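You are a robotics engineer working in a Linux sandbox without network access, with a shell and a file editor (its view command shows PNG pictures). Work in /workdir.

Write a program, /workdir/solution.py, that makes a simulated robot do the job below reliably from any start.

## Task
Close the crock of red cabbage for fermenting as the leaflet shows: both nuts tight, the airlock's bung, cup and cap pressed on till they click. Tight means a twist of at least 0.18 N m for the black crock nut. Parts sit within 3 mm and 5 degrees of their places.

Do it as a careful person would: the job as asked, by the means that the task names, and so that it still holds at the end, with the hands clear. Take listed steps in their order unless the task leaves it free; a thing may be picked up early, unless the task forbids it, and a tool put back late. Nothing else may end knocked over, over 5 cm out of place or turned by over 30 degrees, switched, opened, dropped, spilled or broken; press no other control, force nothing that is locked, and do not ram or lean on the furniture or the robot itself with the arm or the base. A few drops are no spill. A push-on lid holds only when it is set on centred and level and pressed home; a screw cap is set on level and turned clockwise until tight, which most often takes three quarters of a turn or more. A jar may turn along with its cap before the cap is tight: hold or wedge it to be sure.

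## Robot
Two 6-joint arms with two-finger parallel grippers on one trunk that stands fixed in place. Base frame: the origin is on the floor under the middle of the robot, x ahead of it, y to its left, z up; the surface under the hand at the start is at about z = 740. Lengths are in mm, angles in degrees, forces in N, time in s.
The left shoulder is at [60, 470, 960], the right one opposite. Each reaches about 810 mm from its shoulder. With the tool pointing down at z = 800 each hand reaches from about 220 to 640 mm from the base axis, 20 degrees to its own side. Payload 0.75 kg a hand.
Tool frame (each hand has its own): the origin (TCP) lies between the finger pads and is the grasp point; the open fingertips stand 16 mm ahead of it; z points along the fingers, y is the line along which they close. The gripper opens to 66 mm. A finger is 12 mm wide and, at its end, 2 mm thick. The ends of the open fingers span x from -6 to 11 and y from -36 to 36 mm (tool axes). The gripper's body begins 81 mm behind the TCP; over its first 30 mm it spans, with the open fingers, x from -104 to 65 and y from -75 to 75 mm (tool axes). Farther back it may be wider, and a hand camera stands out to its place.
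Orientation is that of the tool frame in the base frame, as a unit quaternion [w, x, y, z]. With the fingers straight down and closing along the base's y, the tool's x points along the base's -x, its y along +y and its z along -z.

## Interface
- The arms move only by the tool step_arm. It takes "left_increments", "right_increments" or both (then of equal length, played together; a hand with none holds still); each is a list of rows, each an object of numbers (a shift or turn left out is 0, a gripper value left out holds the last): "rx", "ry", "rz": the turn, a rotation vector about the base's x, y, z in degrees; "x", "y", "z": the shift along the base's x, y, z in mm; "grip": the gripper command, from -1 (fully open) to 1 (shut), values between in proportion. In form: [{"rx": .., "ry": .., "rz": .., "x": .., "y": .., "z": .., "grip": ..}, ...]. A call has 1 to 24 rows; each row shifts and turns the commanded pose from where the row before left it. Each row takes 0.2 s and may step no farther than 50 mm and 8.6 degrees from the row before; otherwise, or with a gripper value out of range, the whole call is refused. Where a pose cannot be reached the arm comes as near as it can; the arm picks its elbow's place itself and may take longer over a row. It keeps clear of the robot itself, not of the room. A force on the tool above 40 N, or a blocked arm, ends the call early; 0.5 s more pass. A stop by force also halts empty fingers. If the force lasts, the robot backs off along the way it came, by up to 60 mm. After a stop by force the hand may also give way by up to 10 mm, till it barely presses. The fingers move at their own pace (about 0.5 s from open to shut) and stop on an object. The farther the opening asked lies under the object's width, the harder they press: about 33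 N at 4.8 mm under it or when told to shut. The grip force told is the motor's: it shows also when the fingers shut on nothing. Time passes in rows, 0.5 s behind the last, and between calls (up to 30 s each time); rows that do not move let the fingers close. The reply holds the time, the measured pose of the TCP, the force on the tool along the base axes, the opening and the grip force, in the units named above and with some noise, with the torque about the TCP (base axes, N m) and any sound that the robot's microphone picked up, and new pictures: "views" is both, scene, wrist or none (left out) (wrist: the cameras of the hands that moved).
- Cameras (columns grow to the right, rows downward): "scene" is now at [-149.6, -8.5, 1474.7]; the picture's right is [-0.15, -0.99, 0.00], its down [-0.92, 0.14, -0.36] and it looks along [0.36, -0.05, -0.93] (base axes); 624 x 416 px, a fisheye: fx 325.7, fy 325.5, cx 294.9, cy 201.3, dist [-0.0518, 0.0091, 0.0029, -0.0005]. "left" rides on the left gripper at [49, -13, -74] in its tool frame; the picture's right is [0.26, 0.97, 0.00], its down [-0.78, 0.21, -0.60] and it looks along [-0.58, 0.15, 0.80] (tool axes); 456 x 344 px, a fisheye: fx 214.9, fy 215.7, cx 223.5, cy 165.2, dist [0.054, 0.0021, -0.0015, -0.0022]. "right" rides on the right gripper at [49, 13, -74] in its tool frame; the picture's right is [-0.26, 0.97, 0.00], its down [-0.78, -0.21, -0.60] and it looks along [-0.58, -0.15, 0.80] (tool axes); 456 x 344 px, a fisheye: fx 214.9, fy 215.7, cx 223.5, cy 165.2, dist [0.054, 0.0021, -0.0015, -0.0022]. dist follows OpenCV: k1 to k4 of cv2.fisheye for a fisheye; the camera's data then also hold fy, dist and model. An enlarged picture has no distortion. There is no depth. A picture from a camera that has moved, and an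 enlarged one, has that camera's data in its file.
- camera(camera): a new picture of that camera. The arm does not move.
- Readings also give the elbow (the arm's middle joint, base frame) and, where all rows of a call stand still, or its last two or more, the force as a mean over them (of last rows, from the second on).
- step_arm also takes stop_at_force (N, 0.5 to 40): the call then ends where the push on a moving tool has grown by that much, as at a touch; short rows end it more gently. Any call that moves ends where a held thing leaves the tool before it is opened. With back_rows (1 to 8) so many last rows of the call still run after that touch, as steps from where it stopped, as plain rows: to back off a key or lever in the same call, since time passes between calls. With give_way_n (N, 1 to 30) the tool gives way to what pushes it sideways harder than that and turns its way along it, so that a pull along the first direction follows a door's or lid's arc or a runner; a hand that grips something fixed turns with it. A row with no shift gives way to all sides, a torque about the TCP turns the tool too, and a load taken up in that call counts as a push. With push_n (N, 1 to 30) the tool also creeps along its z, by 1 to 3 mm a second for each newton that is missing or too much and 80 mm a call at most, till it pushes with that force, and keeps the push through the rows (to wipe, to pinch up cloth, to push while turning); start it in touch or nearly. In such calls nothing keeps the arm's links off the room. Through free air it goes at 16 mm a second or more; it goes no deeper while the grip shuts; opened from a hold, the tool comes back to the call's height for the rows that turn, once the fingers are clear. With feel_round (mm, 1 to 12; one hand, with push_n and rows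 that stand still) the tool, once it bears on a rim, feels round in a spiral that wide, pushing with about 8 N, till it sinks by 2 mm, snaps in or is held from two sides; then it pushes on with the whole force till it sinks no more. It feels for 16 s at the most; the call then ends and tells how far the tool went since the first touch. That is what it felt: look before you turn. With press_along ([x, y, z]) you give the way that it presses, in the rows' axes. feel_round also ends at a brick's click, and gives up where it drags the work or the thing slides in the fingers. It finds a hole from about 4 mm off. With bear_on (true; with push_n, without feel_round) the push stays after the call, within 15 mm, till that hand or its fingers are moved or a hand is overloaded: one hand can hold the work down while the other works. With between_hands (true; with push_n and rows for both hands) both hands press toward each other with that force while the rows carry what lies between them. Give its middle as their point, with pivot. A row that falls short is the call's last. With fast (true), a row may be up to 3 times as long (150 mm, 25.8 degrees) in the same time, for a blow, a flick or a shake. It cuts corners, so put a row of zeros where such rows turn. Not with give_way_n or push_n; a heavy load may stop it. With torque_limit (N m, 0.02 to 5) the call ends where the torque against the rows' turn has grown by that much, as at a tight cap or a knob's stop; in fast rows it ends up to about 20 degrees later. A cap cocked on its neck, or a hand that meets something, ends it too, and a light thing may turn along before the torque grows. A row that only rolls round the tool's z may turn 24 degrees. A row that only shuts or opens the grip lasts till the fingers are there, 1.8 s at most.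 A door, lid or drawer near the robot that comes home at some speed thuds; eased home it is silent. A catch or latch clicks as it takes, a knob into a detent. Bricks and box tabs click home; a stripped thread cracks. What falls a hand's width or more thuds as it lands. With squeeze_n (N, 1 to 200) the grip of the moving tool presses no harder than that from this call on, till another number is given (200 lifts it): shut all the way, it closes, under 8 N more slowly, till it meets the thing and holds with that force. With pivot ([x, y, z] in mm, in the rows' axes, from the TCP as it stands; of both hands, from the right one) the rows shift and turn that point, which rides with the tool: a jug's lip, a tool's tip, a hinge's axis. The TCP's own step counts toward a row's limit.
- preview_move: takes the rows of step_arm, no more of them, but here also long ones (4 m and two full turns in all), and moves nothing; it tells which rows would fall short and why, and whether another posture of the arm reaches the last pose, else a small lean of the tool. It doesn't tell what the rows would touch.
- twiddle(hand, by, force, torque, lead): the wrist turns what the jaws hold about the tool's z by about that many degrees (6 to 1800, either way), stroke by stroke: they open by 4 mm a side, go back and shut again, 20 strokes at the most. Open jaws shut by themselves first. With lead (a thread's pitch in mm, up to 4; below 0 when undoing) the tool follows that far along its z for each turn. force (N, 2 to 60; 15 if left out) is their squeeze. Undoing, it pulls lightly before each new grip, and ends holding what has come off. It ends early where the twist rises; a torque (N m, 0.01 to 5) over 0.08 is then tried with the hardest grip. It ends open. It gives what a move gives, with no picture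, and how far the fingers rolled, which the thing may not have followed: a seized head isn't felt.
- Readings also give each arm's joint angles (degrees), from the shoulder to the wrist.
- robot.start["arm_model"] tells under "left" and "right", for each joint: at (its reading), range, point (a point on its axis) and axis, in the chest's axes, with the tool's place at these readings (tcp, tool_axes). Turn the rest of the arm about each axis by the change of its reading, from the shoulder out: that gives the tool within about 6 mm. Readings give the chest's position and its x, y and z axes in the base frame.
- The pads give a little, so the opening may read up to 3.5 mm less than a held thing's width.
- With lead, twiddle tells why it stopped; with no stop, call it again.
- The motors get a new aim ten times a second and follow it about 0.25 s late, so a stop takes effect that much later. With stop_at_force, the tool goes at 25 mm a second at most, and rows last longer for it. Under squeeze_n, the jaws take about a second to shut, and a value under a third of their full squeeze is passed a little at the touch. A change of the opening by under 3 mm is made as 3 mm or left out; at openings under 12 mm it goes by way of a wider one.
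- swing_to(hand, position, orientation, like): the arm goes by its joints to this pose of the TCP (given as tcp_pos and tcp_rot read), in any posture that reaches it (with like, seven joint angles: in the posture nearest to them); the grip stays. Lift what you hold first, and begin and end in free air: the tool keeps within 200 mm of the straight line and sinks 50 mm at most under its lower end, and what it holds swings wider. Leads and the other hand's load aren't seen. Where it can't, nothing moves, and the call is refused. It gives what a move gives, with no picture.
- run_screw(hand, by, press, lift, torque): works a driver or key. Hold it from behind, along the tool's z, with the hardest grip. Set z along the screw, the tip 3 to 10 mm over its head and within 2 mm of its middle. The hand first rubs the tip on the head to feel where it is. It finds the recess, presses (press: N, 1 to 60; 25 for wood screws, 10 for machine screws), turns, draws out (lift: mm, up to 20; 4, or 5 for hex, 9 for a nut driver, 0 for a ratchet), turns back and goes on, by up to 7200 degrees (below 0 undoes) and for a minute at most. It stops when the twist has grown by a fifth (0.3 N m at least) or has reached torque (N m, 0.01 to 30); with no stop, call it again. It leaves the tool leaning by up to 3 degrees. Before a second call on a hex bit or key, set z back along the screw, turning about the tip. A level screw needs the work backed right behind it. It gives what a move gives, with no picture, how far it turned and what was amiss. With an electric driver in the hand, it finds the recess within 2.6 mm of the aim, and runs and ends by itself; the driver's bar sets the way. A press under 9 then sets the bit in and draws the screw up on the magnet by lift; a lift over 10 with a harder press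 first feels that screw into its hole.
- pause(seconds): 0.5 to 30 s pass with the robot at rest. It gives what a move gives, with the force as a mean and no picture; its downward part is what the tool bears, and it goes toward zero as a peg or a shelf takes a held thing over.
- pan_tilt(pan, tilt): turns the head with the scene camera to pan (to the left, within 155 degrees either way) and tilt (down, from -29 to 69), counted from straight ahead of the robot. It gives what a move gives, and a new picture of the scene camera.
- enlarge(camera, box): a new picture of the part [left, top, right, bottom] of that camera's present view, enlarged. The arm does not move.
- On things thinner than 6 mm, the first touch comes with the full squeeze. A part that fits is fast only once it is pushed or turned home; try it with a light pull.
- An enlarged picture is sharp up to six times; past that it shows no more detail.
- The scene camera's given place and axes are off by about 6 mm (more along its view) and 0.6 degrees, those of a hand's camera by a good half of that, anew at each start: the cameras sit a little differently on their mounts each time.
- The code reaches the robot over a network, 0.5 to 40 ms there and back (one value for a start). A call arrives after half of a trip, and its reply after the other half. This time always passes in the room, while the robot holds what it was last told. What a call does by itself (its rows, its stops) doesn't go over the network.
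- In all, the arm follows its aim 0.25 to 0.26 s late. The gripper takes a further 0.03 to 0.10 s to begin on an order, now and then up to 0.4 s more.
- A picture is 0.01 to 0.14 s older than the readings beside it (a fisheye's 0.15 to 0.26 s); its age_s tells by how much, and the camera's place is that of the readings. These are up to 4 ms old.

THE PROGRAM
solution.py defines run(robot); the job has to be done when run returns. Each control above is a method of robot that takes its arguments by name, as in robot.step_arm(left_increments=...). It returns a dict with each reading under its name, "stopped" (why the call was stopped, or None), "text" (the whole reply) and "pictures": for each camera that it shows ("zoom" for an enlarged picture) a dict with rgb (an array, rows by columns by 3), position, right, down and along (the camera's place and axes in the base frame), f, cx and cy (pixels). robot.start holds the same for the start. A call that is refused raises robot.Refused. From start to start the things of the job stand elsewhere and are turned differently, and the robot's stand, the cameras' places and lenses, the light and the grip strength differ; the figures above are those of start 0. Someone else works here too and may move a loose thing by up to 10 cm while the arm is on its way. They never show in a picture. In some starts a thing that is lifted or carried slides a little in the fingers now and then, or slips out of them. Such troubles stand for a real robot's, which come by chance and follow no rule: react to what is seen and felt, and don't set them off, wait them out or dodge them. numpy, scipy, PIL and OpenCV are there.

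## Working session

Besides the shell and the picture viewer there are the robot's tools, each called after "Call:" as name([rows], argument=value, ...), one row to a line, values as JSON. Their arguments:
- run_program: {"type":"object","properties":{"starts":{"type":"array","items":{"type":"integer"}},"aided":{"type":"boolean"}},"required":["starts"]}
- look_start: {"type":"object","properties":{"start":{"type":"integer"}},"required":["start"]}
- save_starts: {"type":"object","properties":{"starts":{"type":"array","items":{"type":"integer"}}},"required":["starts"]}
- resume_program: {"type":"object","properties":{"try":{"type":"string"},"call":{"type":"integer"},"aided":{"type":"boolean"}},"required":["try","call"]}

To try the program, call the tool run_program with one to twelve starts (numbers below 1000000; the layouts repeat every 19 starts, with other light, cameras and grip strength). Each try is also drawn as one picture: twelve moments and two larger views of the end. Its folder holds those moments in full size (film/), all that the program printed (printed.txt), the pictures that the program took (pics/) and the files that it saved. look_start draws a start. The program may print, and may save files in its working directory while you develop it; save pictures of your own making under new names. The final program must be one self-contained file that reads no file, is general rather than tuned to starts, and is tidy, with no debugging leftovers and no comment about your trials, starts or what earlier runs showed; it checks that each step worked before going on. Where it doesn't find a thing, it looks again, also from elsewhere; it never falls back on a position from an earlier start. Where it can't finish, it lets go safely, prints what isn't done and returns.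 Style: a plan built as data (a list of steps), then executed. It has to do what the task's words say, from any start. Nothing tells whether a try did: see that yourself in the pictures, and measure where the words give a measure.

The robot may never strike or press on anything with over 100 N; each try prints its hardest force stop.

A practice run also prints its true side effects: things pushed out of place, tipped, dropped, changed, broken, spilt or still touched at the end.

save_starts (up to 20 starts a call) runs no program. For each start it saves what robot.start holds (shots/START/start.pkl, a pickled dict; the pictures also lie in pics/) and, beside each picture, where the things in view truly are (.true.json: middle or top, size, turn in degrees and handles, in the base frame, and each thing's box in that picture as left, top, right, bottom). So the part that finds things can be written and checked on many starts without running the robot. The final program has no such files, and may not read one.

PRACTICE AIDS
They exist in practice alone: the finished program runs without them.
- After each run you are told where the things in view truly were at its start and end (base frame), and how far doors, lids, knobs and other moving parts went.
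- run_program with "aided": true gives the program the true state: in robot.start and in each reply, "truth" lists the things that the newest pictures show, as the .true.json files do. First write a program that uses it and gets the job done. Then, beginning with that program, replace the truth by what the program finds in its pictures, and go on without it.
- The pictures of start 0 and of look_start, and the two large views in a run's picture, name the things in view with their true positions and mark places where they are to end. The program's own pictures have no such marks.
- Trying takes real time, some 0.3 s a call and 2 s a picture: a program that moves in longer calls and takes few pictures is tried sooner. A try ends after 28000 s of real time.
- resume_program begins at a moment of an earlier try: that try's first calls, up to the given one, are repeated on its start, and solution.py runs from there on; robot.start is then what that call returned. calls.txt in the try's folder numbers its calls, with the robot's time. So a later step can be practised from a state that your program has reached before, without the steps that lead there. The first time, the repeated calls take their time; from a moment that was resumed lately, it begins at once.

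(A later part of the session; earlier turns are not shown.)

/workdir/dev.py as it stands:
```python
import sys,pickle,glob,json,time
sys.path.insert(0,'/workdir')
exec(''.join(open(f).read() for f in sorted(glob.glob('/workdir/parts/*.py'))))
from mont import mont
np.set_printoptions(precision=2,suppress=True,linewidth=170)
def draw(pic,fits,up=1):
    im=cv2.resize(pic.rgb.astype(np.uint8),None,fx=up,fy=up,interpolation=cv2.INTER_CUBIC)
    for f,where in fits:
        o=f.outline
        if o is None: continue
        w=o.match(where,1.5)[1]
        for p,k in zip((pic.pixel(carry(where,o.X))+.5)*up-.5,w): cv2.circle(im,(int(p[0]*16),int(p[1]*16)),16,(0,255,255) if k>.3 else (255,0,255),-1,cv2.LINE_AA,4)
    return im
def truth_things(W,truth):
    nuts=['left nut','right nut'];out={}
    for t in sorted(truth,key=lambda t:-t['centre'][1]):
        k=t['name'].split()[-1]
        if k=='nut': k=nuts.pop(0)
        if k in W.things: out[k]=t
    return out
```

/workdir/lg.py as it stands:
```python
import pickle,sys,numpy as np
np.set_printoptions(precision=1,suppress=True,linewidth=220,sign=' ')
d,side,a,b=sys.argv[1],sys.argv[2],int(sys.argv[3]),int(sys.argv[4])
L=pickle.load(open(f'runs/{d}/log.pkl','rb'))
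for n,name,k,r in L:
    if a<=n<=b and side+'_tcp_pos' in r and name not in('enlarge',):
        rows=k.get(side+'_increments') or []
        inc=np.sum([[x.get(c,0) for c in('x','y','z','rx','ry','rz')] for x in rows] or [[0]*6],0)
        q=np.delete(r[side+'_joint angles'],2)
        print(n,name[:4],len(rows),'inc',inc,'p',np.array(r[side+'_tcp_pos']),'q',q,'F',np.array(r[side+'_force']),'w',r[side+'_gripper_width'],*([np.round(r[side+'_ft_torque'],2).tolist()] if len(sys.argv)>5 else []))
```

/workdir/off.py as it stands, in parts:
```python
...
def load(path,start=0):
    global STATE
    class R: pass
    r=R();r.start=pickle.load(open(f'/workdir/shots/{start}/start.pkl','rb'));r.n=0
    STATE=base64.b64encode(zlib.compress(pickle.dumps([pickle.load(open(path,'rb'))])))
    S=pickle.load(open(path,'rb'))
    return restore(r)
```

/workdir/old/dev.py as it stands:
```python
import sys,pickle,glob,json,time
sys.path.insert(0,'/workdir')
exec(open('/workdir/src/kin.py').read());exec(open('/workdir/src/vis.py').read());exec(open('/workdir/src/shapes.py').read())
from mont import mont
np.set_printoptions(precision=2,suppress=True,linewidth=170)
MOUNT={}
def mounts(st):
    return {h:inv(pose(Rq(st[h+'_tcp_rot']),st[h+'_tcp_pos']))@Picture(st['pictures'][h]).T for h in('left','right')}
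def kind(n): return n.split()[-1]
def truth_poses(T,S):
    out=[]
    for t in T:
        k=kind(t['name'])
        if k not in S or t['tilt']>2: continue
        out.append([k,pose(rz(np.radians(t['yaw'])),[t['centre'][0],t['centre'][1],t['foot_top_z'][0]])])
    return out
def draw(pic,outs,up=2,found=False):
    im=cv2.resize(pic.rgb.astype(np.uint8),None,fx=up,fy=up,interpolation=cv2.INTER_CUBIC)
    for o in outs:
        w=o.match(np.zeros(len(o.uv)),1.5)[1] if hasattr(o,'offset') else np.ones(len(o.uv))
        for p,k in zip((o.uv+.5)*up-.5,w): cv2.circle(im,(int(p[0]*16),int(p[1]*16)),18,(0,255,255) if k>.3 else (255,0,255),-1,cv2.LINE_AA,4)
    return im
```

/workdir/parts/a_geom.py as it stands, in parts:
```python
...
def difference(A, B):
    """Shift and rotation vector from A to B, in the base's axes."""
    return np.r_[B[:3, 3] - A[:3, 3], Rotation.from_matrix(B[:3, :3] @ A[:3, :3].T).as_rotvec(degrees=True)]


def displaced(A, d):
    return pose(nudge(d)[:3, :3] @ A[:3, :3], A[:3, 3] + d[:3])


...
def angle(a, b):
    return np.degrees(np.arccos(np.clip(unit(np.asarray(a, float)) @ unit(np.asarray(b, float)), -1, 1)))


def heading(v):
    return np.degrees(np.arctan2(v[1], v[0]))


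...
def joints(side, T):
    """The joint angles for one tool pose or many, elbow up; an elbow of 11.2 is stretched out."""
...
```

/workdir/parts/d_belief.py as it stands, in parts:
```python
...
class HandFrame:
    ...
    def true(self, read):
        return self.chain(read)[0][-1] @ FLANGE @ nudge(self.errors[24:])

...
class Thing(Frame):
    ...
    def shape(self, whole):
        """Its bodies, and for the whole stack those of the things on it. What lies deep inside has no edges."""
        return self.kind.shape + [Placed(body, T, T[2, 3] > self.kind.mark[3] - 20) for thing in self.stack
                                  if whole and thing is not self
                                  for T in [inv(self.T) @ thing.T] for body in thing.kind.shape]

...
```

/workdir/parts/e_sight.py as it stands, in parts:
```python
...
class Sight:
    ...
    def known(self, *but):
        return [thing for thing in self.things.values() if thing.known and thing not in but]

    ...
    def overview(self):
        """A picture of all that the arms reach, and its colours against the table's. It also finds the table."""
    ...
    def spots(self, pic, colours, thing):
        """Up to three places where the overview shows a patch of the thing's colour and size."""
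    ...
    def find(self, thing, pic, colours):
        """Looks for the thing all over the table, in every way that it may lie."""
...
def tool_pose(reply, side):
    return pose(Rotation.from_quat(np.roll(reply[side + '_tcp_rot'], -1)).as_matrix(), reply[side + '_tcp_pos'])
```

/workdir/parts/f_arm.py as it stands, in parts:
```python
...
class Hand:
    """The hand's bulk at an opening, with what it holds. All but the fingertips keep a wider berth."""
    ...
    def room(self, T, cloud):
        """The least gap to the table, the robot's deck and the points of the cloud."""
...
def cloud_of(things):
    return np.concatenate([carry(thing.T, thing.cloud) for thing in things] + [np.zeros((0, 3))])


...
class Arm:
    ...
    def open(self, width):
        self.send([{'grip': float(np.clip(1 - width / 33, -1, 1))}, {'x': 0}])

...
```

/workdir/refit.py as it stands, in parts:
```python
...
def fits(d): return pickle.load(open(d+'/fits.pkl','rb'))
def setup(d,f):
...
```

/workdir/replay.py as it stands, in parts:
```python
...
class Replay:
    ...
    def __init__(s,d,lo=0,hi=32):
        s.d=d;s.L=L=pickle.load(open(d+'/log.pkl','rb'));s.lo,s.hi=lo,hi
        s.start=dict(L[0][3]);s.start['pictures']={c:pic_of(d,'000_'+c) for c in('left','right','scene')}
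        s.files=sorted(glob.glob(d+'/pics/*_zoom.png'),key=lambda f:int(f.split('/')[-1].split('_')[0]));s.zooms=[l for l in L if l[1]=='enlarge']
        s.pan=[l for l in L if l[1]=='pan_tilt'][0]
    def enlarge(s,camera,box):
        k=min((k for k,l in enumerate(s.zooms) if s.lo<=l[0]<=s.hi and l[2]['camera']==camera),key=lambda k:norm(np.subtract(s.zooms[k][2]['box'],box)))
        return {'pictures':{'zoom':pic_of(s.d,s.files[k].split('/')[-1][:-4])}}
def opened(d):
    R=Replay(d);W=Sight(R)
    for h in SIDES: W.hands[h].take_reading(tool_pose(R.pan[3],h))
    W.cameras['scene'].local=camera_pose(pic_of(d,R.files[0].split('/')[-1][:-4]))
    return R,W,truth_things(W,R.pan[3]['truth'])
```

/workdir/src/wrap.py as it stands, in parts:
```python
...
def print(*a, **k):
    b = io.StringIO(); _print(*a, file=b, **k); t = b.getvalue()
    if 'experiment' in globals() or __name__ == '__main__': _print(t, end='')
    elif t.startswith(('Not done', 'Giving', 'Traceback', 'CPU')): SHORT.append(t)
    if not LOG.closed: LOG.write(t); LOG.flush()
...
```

View /workdir/tmp/m.png

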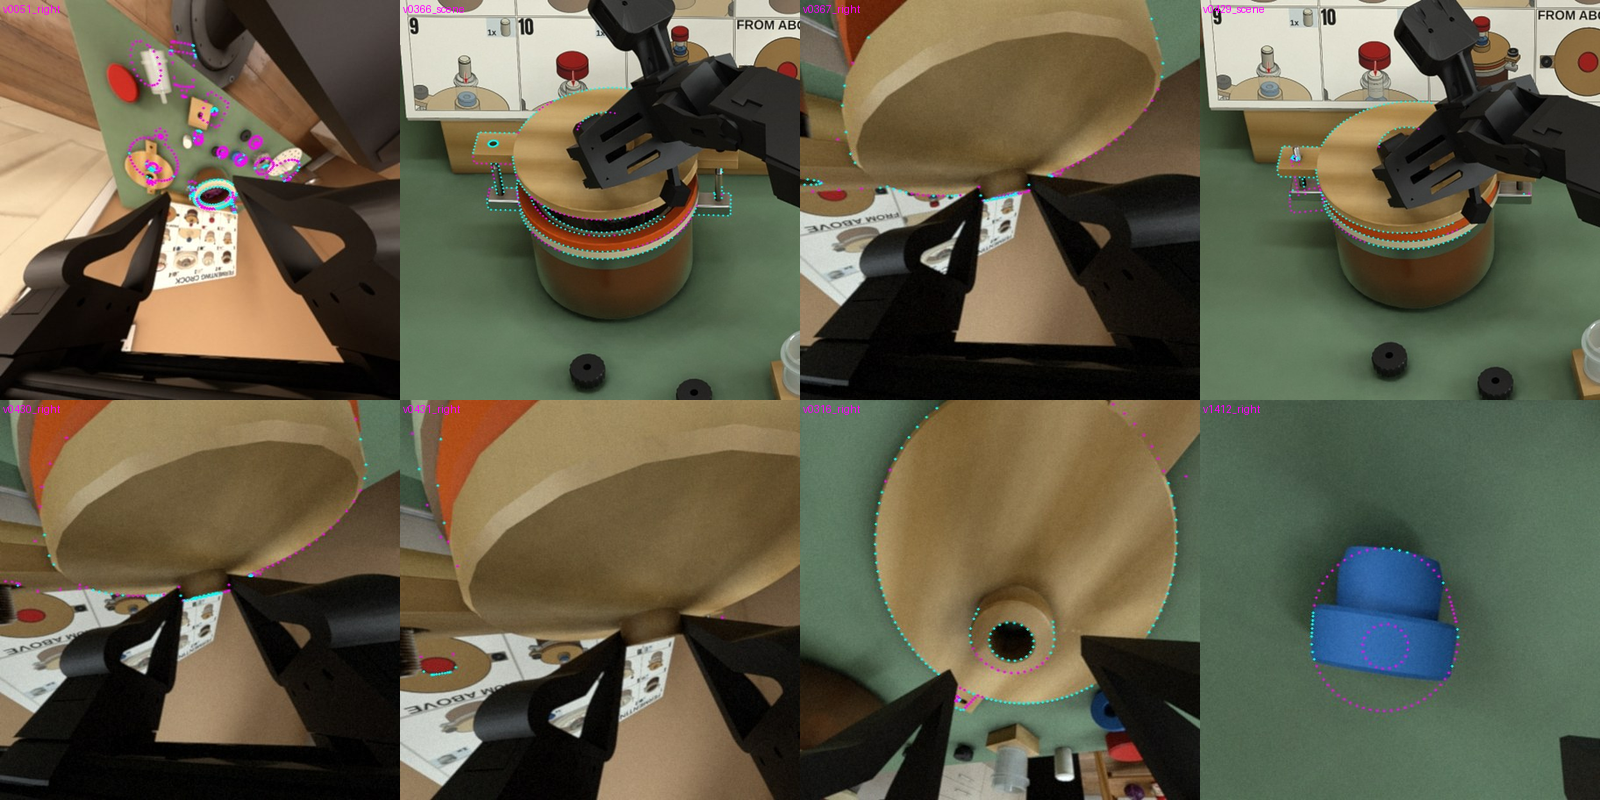

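```bash
cd /workdir && python3 lg.py 038_start3 right 303 310; python3 lg.py 038_start4 right 299 316; cat > tmp/p1.py <<'EOF'
from refit import *
def path(run,start,n0,n1,side,nfit,held):
    d='runs/%s_start%d'%(run,start);L=pickle.load(open(d+'/log.pkl','rb'))
    f=[f for f in fits(d) if f['n']==nfit][-1];setup(d,f)
    h=W.hands[side];th=W.things[held];th.local=inv(h.T)@th.T;th.parent=h
    print('errors',h.errors[:6],h.errors[18:24],'leaflet',W.things['leaflet'].centre,heading(W.things['leaflet'].T[:2,0]))
    hand=Hand(44,th)
    last=[l for l in L if l[0]<n0 and side+'_tcp_pos' in l[3]][-1];T=tool_pose(last[3],side)
    for n,name,k,r in L:
        if n0<=n<=n1 and name=='step_arm':
            for i,row in enumerate(k[side+'_increments']):
                T=displaced(T,np.array([row.get(c,0) for c in('x','y','z','rx','ry','rz')]));t=h.true(T)
                rooms={o.name:hand.room(t,cloud_of([o])) for o in W.known(th)};m=sorted(rooms,key=rooms.get)[:2]
                print(n,i,(t@th.local)[:3,3].round(),'yaw %.0f tilt %.0f'%(heading((t@th.local)[:2,0]),angle((t@th.local)[:3,2],(0,0,1))),[(o,round(rooms[o])) for o in m],joints(side,T).round())
            print('end',difference(T,tool_pose(r,side)))
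path('038',3,308,308,'right',306,'lid')
path('038',4,303,307,'right',301,'lid')
EOF
./py tmp/p1.py
```

```text
303 step 1 inc [ 0.2  0.6  0.1  0.1 -0.1  0.1] p [ 515.4 -153.8  774.2] q [ 49.9  52.   76.8 -58.7  57.6 112. ] F [ 0.  -0.6  3.1] w 60.1
304 step 4 inc [ 0  0  0  0  0  0] p [ 515.3 -153.2  774.3] q [ 49.9  52.1  76.8 -58.9  57.6 112.1] F [-0.5 -1.6  2.1] w 45.2
305 step 8 inc [ 1.6  1.3 61.3  1.2 -1.2 -0.1] p [ 514.7 -152.4  814. ] q [ 49.9  46.9  78.  -56.9  59.3 108.1] F [ 8.7  9.8 -6.8] w 45.2
307 swin 0 inc [ 0  0  0  0  0  0] p [ 514.5 -152.6  814.2] q [ 49.9  46.9  78.  -56.8  59.3 108. ] F [ 5.   4.7 -6.6] w 45.2
308 step 24 inc [-22.2  75.2 106.9  -1.1  17.9  32.1] p [493.  -76.9 937.4] q [ 50.5  36.   65.4 -28.6  62.4  52.6] F [ -9.2 -10.6  -3.5] w 45.2
309 step 21 inc [-26.4 140.4  -7.9  12.7  -6.7  55.2] p [ 471.    65.7  933.6] q [ 50.7  43.   57.9  10.   37.8 -17.4] F [ 2.3  2.5  2.6] w 45.2
299 step 4 inc [ 0  0  0  0  0  0] p [ 593.9 -156.6  772.2] q [ 28.2  52.8  65.   10.9  39.5 -17.1] F [-4.8 -2.9  3.3] w 43.9
300 step 8 inc [ 1.5 -0.5 63.2  0.4 -1.1  0.2] p [ 590.8 -159.   806.5] q [ 28.2  49.1  64.7   9.6  44.6 -15.8] F [ 6.5  3.5 -7.2] w 43.9
302 swin 0 inc [ 0  0  0  0  0  0] p [ 590.8 -158.9  807. ] q [ 28.2  49.1  64.7   9.6  44.6 -15.8] F [ 8.7  4.  -6.5] w 43.9
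303 step 24 inc [-40.6 -18.2 103.1 -10.9   3.   39.5] p [ 556.4 -172.3  937.3] q [ 27.   41.8  50.9  11.7  77.7 -53. ] F [-12.4  -5.7  -3.8] w 43.9
304 step 24 inc [-58.5 -26.3 -64.8   6.9   7.1  83.4] p [ 498.7 -196.9  878.5] q [  25.1   50.8   47.4   18.1   97.8 -137.7] F [ 2.1  1.   2.3] w 43.9
305 step 8 inc [ 13.4   9.  -67.7   0.2  -0.5  -0. ] p [ 510.6 -192.4  809.2] q [  25.    59.1   44.6   17.8   92.5 -139. ] F [-7.9 -3.8 -0.4] w 43.9
306 step 2 inc [ 26.6  12.9 -10.6   3.5  -8.   -1. ] p [ 537.4 -180.1  798.3] q [  25.    59.7   44.4   17.8   83.7 -140.8] F [-11.8  -7.    0.6] w 43.9
307 step 1 inc [10.1  5.8 -5.9  1.4 -3.1 -0.4] p [ 548.5 -174.7  788.1] q [  25.1   60.5   44.5   17.8   79.3 -141.6] F [ 4.1  2.  -0.1] w 43.9
308 step 1 inc [ 3.5  2.7 -5.   0.6 -1.  -0.2] p [ 552.1 -171.7  787.5] q [  25.2   60.6   44.5   18.1   77.9 -141.7] F [-5.2 -3.6  3.2] w 44.3
309 step 1 inc [ 1.3  0.9 -5.   0.2 -0.4  0.1] p [ 554.6 -169.9  785.4] q [  25.2   60.7   44.6   18.2   76.8 -142. ] F [-2.9 -2.6  5.5] w 44.3
310 step 1 inc [-0.2 -0.2 -5.   0.   0.1  0.1] p [ 555.2 -169.8  784. ] q [  25.2   60.8   44.6   18.2   76.4 -142.1] F [ 1.9 -1.2  8. ] w 44.3
311 step 1 inc [-0.6 -0.3 -4.9 -0.   0.2  0. ] p [ 555.9 -169.1  781.6] q [  25.2   60.8   45.1   18.3   75.5 -142.3] F [ 10.2   3.9  11.9] w 44.3
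312 step 1 inc [-1.  -0.7 -4.9 -0.1  0.3  0.1] p [ 555.8 -169.   781.4] q [  25.2   60.9   45.    18.4   75.6 -142.6] F [-11.8  -6.1  13.1] w 44.6
313 step 2 inc [ 7.3  2.3 23.8  0.8 -2.2 -0.6] p [ 556.6 -168.6  782.5] q [  25.2   60.9   44.7   18.5   75.8 -142.6] F [-14.4  -5.5  -0.4] w 44.3
314 step 2 inc [ 0  0  0  0  0  0] p [ 556.7 -168.5  782.5] q [  25.2   61.    44.7   18.5   75.8 -142.7] F [ 1.4  1.4  1.1] w 65.9
315 step 6 inc [-0.1  0.1 35.4  0.4 -0.8  0.3] p [ 554.1 -169.9  801.3] q [  25.2   58.8   45.2   18.3   77.7 -142.3] F [ 9.3  3.7 -4.8] w 65.9
errors [-0.6   0.05  0.14  2.04 -1.61 -0.2 ] [-1.89 -1.81  0.06  0.03  0.01 -0.03] leaflet [  0.     0.   166.75] 0.0
308 0 [ 519. -152.  781.] yaw 3 tilt 0 [('crock', 7), ('gasket', 23)] [ 50.  47.  78. -57.  59. 108.]
308 1 [ 519. -152.  781.] yaw 3 tilt 0 [('crock', 7), ('gasket', 23)] [ 50.  47.  78. -57.  59. 108.]
308 2 [ 519. -152.  796.] yaw 3 tilt 0 [('crock', 13), ('float', 25)] [ 50.  45.  78. -56.  60. 107.]
308 3 [ 518. -153.  811.] yaw 3 tilt 0 [('crock', 14), ('gasket', 28)] [ 50.  43.  79. -55.  61. 105.]
308 4 [ 517. -154.  825.] yaw 3 tilt 0 [('crock', 14), ('gasket', 33)] [ 50.  42.  79. -55.  62. 104.]
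308 5 [ 517. -154.  841.] yaw 3 tilt 0 [('crock', 18), ('gasket', 38)] [ 50.  40.  78. -54.  63. 102.]
308 6 [ 517. -154.  855.] yaw 3 tilt 0 [('crock', 28), ('gasket', 44)] [ 50.  38.  78. -53.  64. 100.]
308 7 [ 516. -155.  870.] yaw 3 tilt 0 [('crock', 38), ('gasket', 53)] [ 50.  37.  78. -52.  65.  99.]
308 8 [ 515. -156.  884.] yaw 3 tilt 0 [('crock', 49), ('gasket', 63)] [ 50.  36.  77. -52.  67.  97.]
308 9 [ 515. -156.  899.] yaw 3 tilt 0 [('crock', 55), ('press', 158)] [ 50.  34.  76. -51.  68.  96.]
308 10 [ 514. -157.  913.] yaw 3 tilt 0 [('crock', 57), ('press', 173)] [ 50.  33.  76. -50.  69.  94.]
308 11 [ 514. -157.  928.] yaw 3 tilt 0 [('crock', 187), ('press', 187)] [ 50.  32.  74. -49.  71.  92.]
308 12 [ 513. -158.  943.] yaw 3 tilt 0 [('crock', 188), ('press', 188)] [ 50.  31.  73. -49.  72.  90.]
308 13 [ 513. -157.  942.] yaw 4 tilt 0 [('crock', 189), ('press', 189)] [ 50.  31.  73. -49.  72.  90.]
308 14 [ 513. -154.  941.] yaw 5 tilt 1 [('crock', 190), ('press', 190)] [ 50.  31.  73. -48.  71.  89.]
308 15 [ 512. -151.  939.] yaw 6 tilt 2 [('crock', 191), ('press', 191)] [ 50.  32.  73. -47.  71.  87.]
308 16 [ 510. -145.  916.] yaw 8 tilt 4 [('crock', 45), ('press', 166)] [ 50.  34.  72. -46.  70.  85.]
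308 17 [ 508. -138.  913.] yaw 11 tilt 6 [('crock', 40), ('press', 160)] [ 50.  34.  72. -44.  69.  82.]
308 18 [ 506. -131.  909.] yaw 14 tilt 8 [('crock', 34), ('press', 154)] [ 50.  35.  71. -42.  68.  78.]
308 19 [ 503. -122.  905.] yaw 18 tilt 9 [('crock', 30), ('gasket', 45)] [ 50.  35.  71. -40.  67.  74.]
308 20 [ 501. -111.  902.] yaw 22 tilt 11 [('crock', 26), ('gasket', 36)] [ 50.  35.  70. -38.  65.  69.]
308 21 [ 498. -100.  899.] yaw 27 tilt 13 [('crock', 22), ('gasket', 27)] [ 51.  36.  69. -35.  64.  64.]
308 22 [495. -88. 896.] yaw 32 tilt 14 [('crock', 19), ('gasket', 21)] [ 51.  36.  68. -33.  62.  58.]
308 23 [492. -75. 893.] yaw 37 tilt 15 [('crock', 17), ('gasket', 18)] [ 51.  37.  68. -30.  60.  53.]
end [ 0.71  0.48 16.31  1.12  0.19 -1.55]
errors [ 1.27  0.97 -0.86 -3.04  0.56 -1.03] [ 2.16  3.25  0.49 -0.12 -0.14  0.05] leaflet [777.72  78.47 907.13] -91.29286388212938
303 0 [ 591. -149.  774.] yaw -2 tilt 1 [('leaflet', -9), ('bung', 18)] [ 28.  49.  65.  10.  45. -16.]
303 1 [ 591. -149.  774.] yaw -2 tilt 1 [('leaflet', -9), ('bung', 18)] [ 28.  49.  65.  10.  45. -16.]
303 2 [ 589. -151.  788.] yaw -2 tilt 2 [('leaflet', -9), ('bung', 28)] [ 28.  48.  65.   9.  47. -15.]
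303 3 [ 589. -151.  802.] yaw -2 tilt 2 [('leaflet', -12), ('bung', 42)] [ 28.  46.  64.   9.  48. -15.]
303 4 [ 588. -151.  815.] yaw -2 tilt 2 [('leaflet', -10), ('cup', 43)] [ 28.  45.  64.   9.  50. -15.]
303 5 [ 587. -152.  829.] yaw -2 tilt 2 [('leaflet', -5), ('cup', 42)] [ 28.  44.  64.   9.  51. -15.]
303 6 [ 587. -152.  843.] yaw -2 tilt 2 [('leaflet', -5), ('cup', 44)] [ 28.  43.  63.   9.  53. -14.]
303 7 [ 586. -153.  856.] yaw -2 tilt 2 [('leaflet', 2), ('crock', 113)] [ 28.  42.  62.   9.  55. -14.]
303 8 [ 585. -153.  870.] yaw -2 tilt 2 [('leaflet', 6), ('crock', 126)] [ 28.  41.  61.   8.  57. -14.]
303 9 [ 584. -153.  883.] yaw -2 tilt 2 [('leaflet', 11), ('crock', 140)] [ 28.  40.  60.   8.  59. -14.]
303 10 [ 584. -154.  897.] yaw -2 tilt 2 [('leaflet', 20), ('crock', 153)] [ 28.  39.  59.   8.  61. -14.]
303 11 [ 584. -156.  911.] yaw -3 tilt 2 [('leaflet', 21), ('crock', 167)] [ 28.  38.  57.   8.  63. -13.]
303 12 [ 584. -157.  910.] yaw -2 tilt 2 [('leaflet', 22), ('crock', 167)] [ 28.  38.  57.   8.  63. -14.]
303 13 [ 583. -157.  910.] yaw -1 tilt 2 [('leaflet', 24), ('crock', 166)] [ 28.  38.  57.   8.  63. -15.]
303 14 [ 582. -157.  910.] yaw 0 tilt 2 [('leaflet', 26), ('crock', 164)] [ 28.  39.  57.   8.  64. -16.]
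303 15 [ 580. -159.  909.] yaw 2 tilt 3 [('leaflet', 29), ('crock', 162)] [ 28.  39.  57.   8.  64. -18.]
303 16 [ 577. -161.  885.] yaw 5 tilt 6 [('leaflet', 16), ('crock', 132)] [ 28.  41.  56.   8.  65. -21.]
303 17 [ 574. -162.  884.] yaw 8 tilt 7 [('leaflet', 20), ('crock', 129)] [ 28.  41.  56.   8.  66. -24.]
303 18 [ 572. -165.  883.] yaw 11 tilt 8 [('leaflet', 24), ('crock', 126)] [ 28.  41.  56.   8.  67. -28.]
303 19 [ 568. -167.  882.] yaw 15 tilt 9 [('leaflet', 22), ('crock', 70)] [ 28.  41.  56.   8.  69. -32.]
303 20 [ 565. -169.  881.] yaw 20 tilt 11 [('leaflet', 26), ('crock', 67)] [ 28.  42.  56.   9.  70. -36.]
303 21 [ 561. -172.  880.] yaw 24 tilt 12 [('leaflet', 30), ('crock', 63)] [ 28.  42.  56.   9.  71. -41.]
303 22 [ 556. -174.  879.] yaw 30 tilt 13 [('leaflet', 33), ('crock', 55)] [ 28.  42.  56.   9.  73. -47.]
303 23 [ 552. -177.  878.] yaw 35 tilt 14 [('leaflet', 35), ('crock', 45)] [ 28.  42.  56.   9.  74. -52.]
end [ 6.16  4.8  27.16  2.96 -0.11  0.25]
304 0 [ 547. -180.  877.] yaw 41 tilt 15 [('crock', 32), ('leaflet', 35)] [ 28.  42.  56.   9.  76. -58.]
304 1 [ 543. -182.  877.] yaw 47 tilt 15 [('crock', 26), ('leaflet', 33)] [ 28.  41.  56.  10.  77. -65.]
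304 2 [ 538. -185.  877.] yaw 53 tilt 16 [('leaflet', 29), ('crock', 38)] [ 28.  41.  56.  10.  78. -71.]
304 3 [ 533. -187.  876.] yaw 60 tilt 16 [('leaflet', 30), ('crock', 51)] [ 28.  41.  57.  10.  80. -77.]
304 4 [ 528. -189.  877.] yaw 66 tilt 16 [('leaflet', 42), ('cup', 58)] [ 27.  41.  57.  11.  81. -83.]
304 5 [ 523. -191.  877.] yaw 73 tilt 15 [('cup', 46), ('leaflet', 57)] [ 27.  41.  57.  11.  83. -90.]
304 6 [ 518. -193.  877.] yaw 79 tilt 15 [('cup', 33), ('leaflet', 103)] [ 27.  41.  58.  12.  84. -96.]
304 7 [ 514. -195.  878.] yaw 85 tilt 14 [('cup', 32), ('leaflet', 106)] [  27.   41.   58.   12.   85. -102.]
304 8 [ 509. -196.  878.] yaw 91 tilt 13 [('leaflet', 109), ('crock', 109)] [  27.   40.   58.   13.   86. -108.]
304 9 [ 505. -198.  879.] yaw 96 tilt 12 [('leaflet', 112), ('crock', 112)] [  27.   40.   58.   13.   88. -113.]
304 10 [ 501. -199.  880.] yaw 101 tilt 11 [('leaflet', 115), ('crock', 115)] [  26.   40.   59.   14.   89. -118.]
304 11 [ 497. -200.  881.] yaw 105 tilt 10 [('leaflet', 119), ('crock', 119)] [  26.   40.   59.   14.   90. -122.]
304 12 [ 494. -201.  882.] yaw 109 tilt 9 [('leaflet', 122), ('crock', 122)] [  26.   40.   59.   14.   91. -126.]
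304 13 [ 491. -202.  883.] yaw 112 tilt 8 [('leaflet', 125), ('crock', 125)] [  26.   40.   59.   15.   92. -130.]
304 14 [ 488. -203.  884.] yaw 115 tilt 7 [('leaflet', 128), ('crock', 128)] [  26.   40.   59.   15.   92. -133.]
304 15 [ 487. -204.  884.] yaw 117 tilt 6 [('leaflet', 130), ('crock', 130)] [  26.   40.   59.   15.   93. -135.]
304 16 [ 485. -204.  885.] yaw 119 tilt 6 [('leaflet', 131), ('crock', 131)] [  26.   40.   59.   15.   93. -137.]
304 17 [ 484. -204.  885.] yaw 120 tilt 6 [('leaflet', 132), ('crock', 132)] [  26.   40.   59.   15.   94. -138.]
304 18 [ 484. -204.  885.] yaw 120 tilt 6 [('leaflet', 132), ('crock', 132)] [  26.   40.   59.   16.   94. -138.]
304 19 [ 485. -204.  868.] yaw 120 tilt 5 [('leaflet', 116), ('crock', 116)] [  26.   41.   60.   16.   92. -138.]
304 20 [ 488. -203.  854.] yaw 120 tilt 5 [('cup', 36), ('leaflet', 101)] [  26.   43.   60.   15.   90. -138.]
304 21 [ 490. -202.  840.] yaw 120 tilt 5 [('cup', 24), ('leaflet', 87)] [  26.   44.   60.   15.   89. -139.]
304 22 [ 492. -201.  826.] yaw 120 tilt 5 [('cup', 13), ('float', 33)] [  26.   45.   60.   15.   87. -139.]
304 23 [ 495. -200.  812.] yaw 120 tilt 5 [('cup', 10), ('float', 19)] [  26.   47.   60.   15.   86. -139.]
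end [ 6.91  6.5  33.17  1.44  4.07  0.44]
305 0 [ 497. -198.  798.] yaw 120 tilt 5 [('cup', 9), ('float', 10)] [  26.   49.   59.   15.   85. -140.]
305 1 [ 499. -197.  784.] yaw 120 tilt 5 [('cup', 8), ('float', 10)] [  26.   51.   59.   15.   84. -140.]
305 2 [ 504. -195.  772.] yaw 120 tilt 6 [('bung', 1), ('holder', 3)] [  26.   52.   58.   15.   83. -140.]
305 3 [ 507. -194.  758.] yaw 120 tilt 6 [('bung', -13), ('holder', 2)] [  26.   54.   57.   15.   82. -140.]
305 4 [ 508. -190.  744.] yaw 120 tilt 6 [('bung', -14), ('leaflet', -9)] [  26.   56.   55.   16.   81. -140.]
305 5 [ 508. -190.  744.] yaw 120 tilt 6 [('bung', -14), ('leaflet', -9)] [  26.   56.   55.   16.   81. -140.]
305 6 [ 508. -190.  744.] yaw 120 tilt 6 [('bung', -14), ('leaflet', -9)] [  26.   56.   55.   16.   81. -140.]
305 7 [ 508. -190.  744.] yaw 120 tilt 6 [('bung', -14), ('leaflet', -9)] [  26.   56.   55.   16.   81. -140.]
end [ 5.44  2.   31.55  0.95  4.57  0.06]
306 0 [ 523. -183.  739.] yaw 120 tilt 10 [('leaflet', -21), ('crock', -21)] [  26.   57.   55.   16.   76. -141.]
306 1 [ 538. -175.  734.] yaw 119 tilt 14 [('leaflet', -32), ('crock', -32)] [  26.   57.   56.   16.   71. -142.]
end [ 5.6   1.37 31.21  0.92  4.6   0.61]
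307 0 [ 549. -167.  729.] yaw 119 tilt 17 [('leaflet', -42), ('crock', -42)] [  26.   57.   56.   16.   68. -143.]
end [ 6.59  0.93 26.9   0.72  4.32  0.78]
```

```bash
cd /workdir && for d in runs/03[5678]_start*; do echo -n "$d $(grep -m1 -o 'lea:[0-9.]*([0-9.,]*)' $d/dev.txt) $(grep -c 'lea:' $d/dev.txt); "; done; cat > tmp/l1.py <<'EOF'
from replay import *
d='runs/038_start3'
R,W,TT=opened(d);pic,col=W.overview();th=W.things['leaflet']
print(TT.get('leaflet'));print(W.spots(pic,col,th),W.table)
print(W.find(th,pic,col),th.T)
z=R.enlarge('scene',R.zooms[1][2]['box'])['pictures']['zoom']['rgb']
cv2.imwrite('tmp/m.png',np.vstack([pic.rgb.astype(np.uint8)[:, :624],cv2.resize(z,(624,int(624*z.shape[0]/z.shape[1])))])[...,::-1])
print([l[2] for l in R.zooms[:4]])
EOF
./py tmp/l1.py
```

```text
runs/035_start0  ; runs/035_start1  ; runs/035_start11  ; runs/035_start4  ; runs/035_start6  ; runs/035_start7  ; runs/035_start8  ; runs/035_start9  ; runs/036_start7  ; runs/037_start0 lea:0.80(9.5,0.1) 16; runs/037_start10 lea:0.86(9.7,0.2) 17; runs/037_start12 lea:0.81(7.4,0.2) 22; runs/037_start2 lea:0.88(11.1,0.1) 15; runs/037_start4 lea:0.83(9.6,0.1) 9; runs/037_start6 lea:0.85(7.7,0.2) 18; runs/037_start7 lea:0.81(8.2,0.1) 9; runs/037_start9 lea:0.88(10.2,0.1) 14; runs/038_start1 lea:0.78(8.8,0.1) 16; runs/038_start2 lea:0.88(11.1,0.1) 19; runs/038_start3  0; runs/038_start4 lea:0.83(9.8,0.1) 24; runs/038_start5 lea:0.77(6.5,0.0) 5; runs/038_start6 lea:0.84(8.4,0.2) 17; runs/038_start7 lea:0.81(8.3,0.1) 16; runs/038_start9 lea:0.89(10.1,0.2) 17; None
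[] [[ 237.4   335.32]
 [ 245.02 -269.1 ]
 [ 503.02 -265.85]
 [ 495.4   338.57]]
False [[1. 0. 0. 0.]
 [0. 1. 0. 0.]
 [0. 0. 1. 0.]
 [0. 0. 0. 1.]]
[{'camera': 'scene', 'box': [98, 149, 491, 290]}, {'camera': 'scene', 'box': [211, 146, 325, 259]}, {'camera': 'scene', 'box': [285, 156, 399, 270]}, {'camera': 'scene', 'box': [124, 212, 238, 326]}]grep: runs/035_start0/dev.txt: No such file or directory
grep: runs/035_start0/dev.txt: No such file or directory
grep: runs/035_start1/dev.txt: No such file or directory
grep: runs/035_start1/dev.txt: No such file or directory
grep: runs/035_start11/dev.txt: No such file or directory
grep: runs/035_start11/dev.txt: No such file or directory
grep: runs/035_start4/dev.txt: No such file or directory
grep: runs/035_start4/dev.txt: No such file or directory
grep: runs/035_start6/dev.txt: No such file or directory
grep: runs/035_start6/dev.txt: No such file or directory
grep: runs/035_start7/dev.txt: No such file or directory
grep: runs/035_start7/dev.txt: No such file or directory
grep: runs/035_start8/dev.txt: No such file or directory
grep: runs/035_start8/dev.txt: No such file or directory
grep: runs/035_start9/dev.txt: No such file or directory
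grep: runs/035_start9/dev.txt: No such file or directory
grep: runs/036_start7/dev.txt: No such file or directory
grep: runs/036_start7/dev.txt: No such file or directory
```

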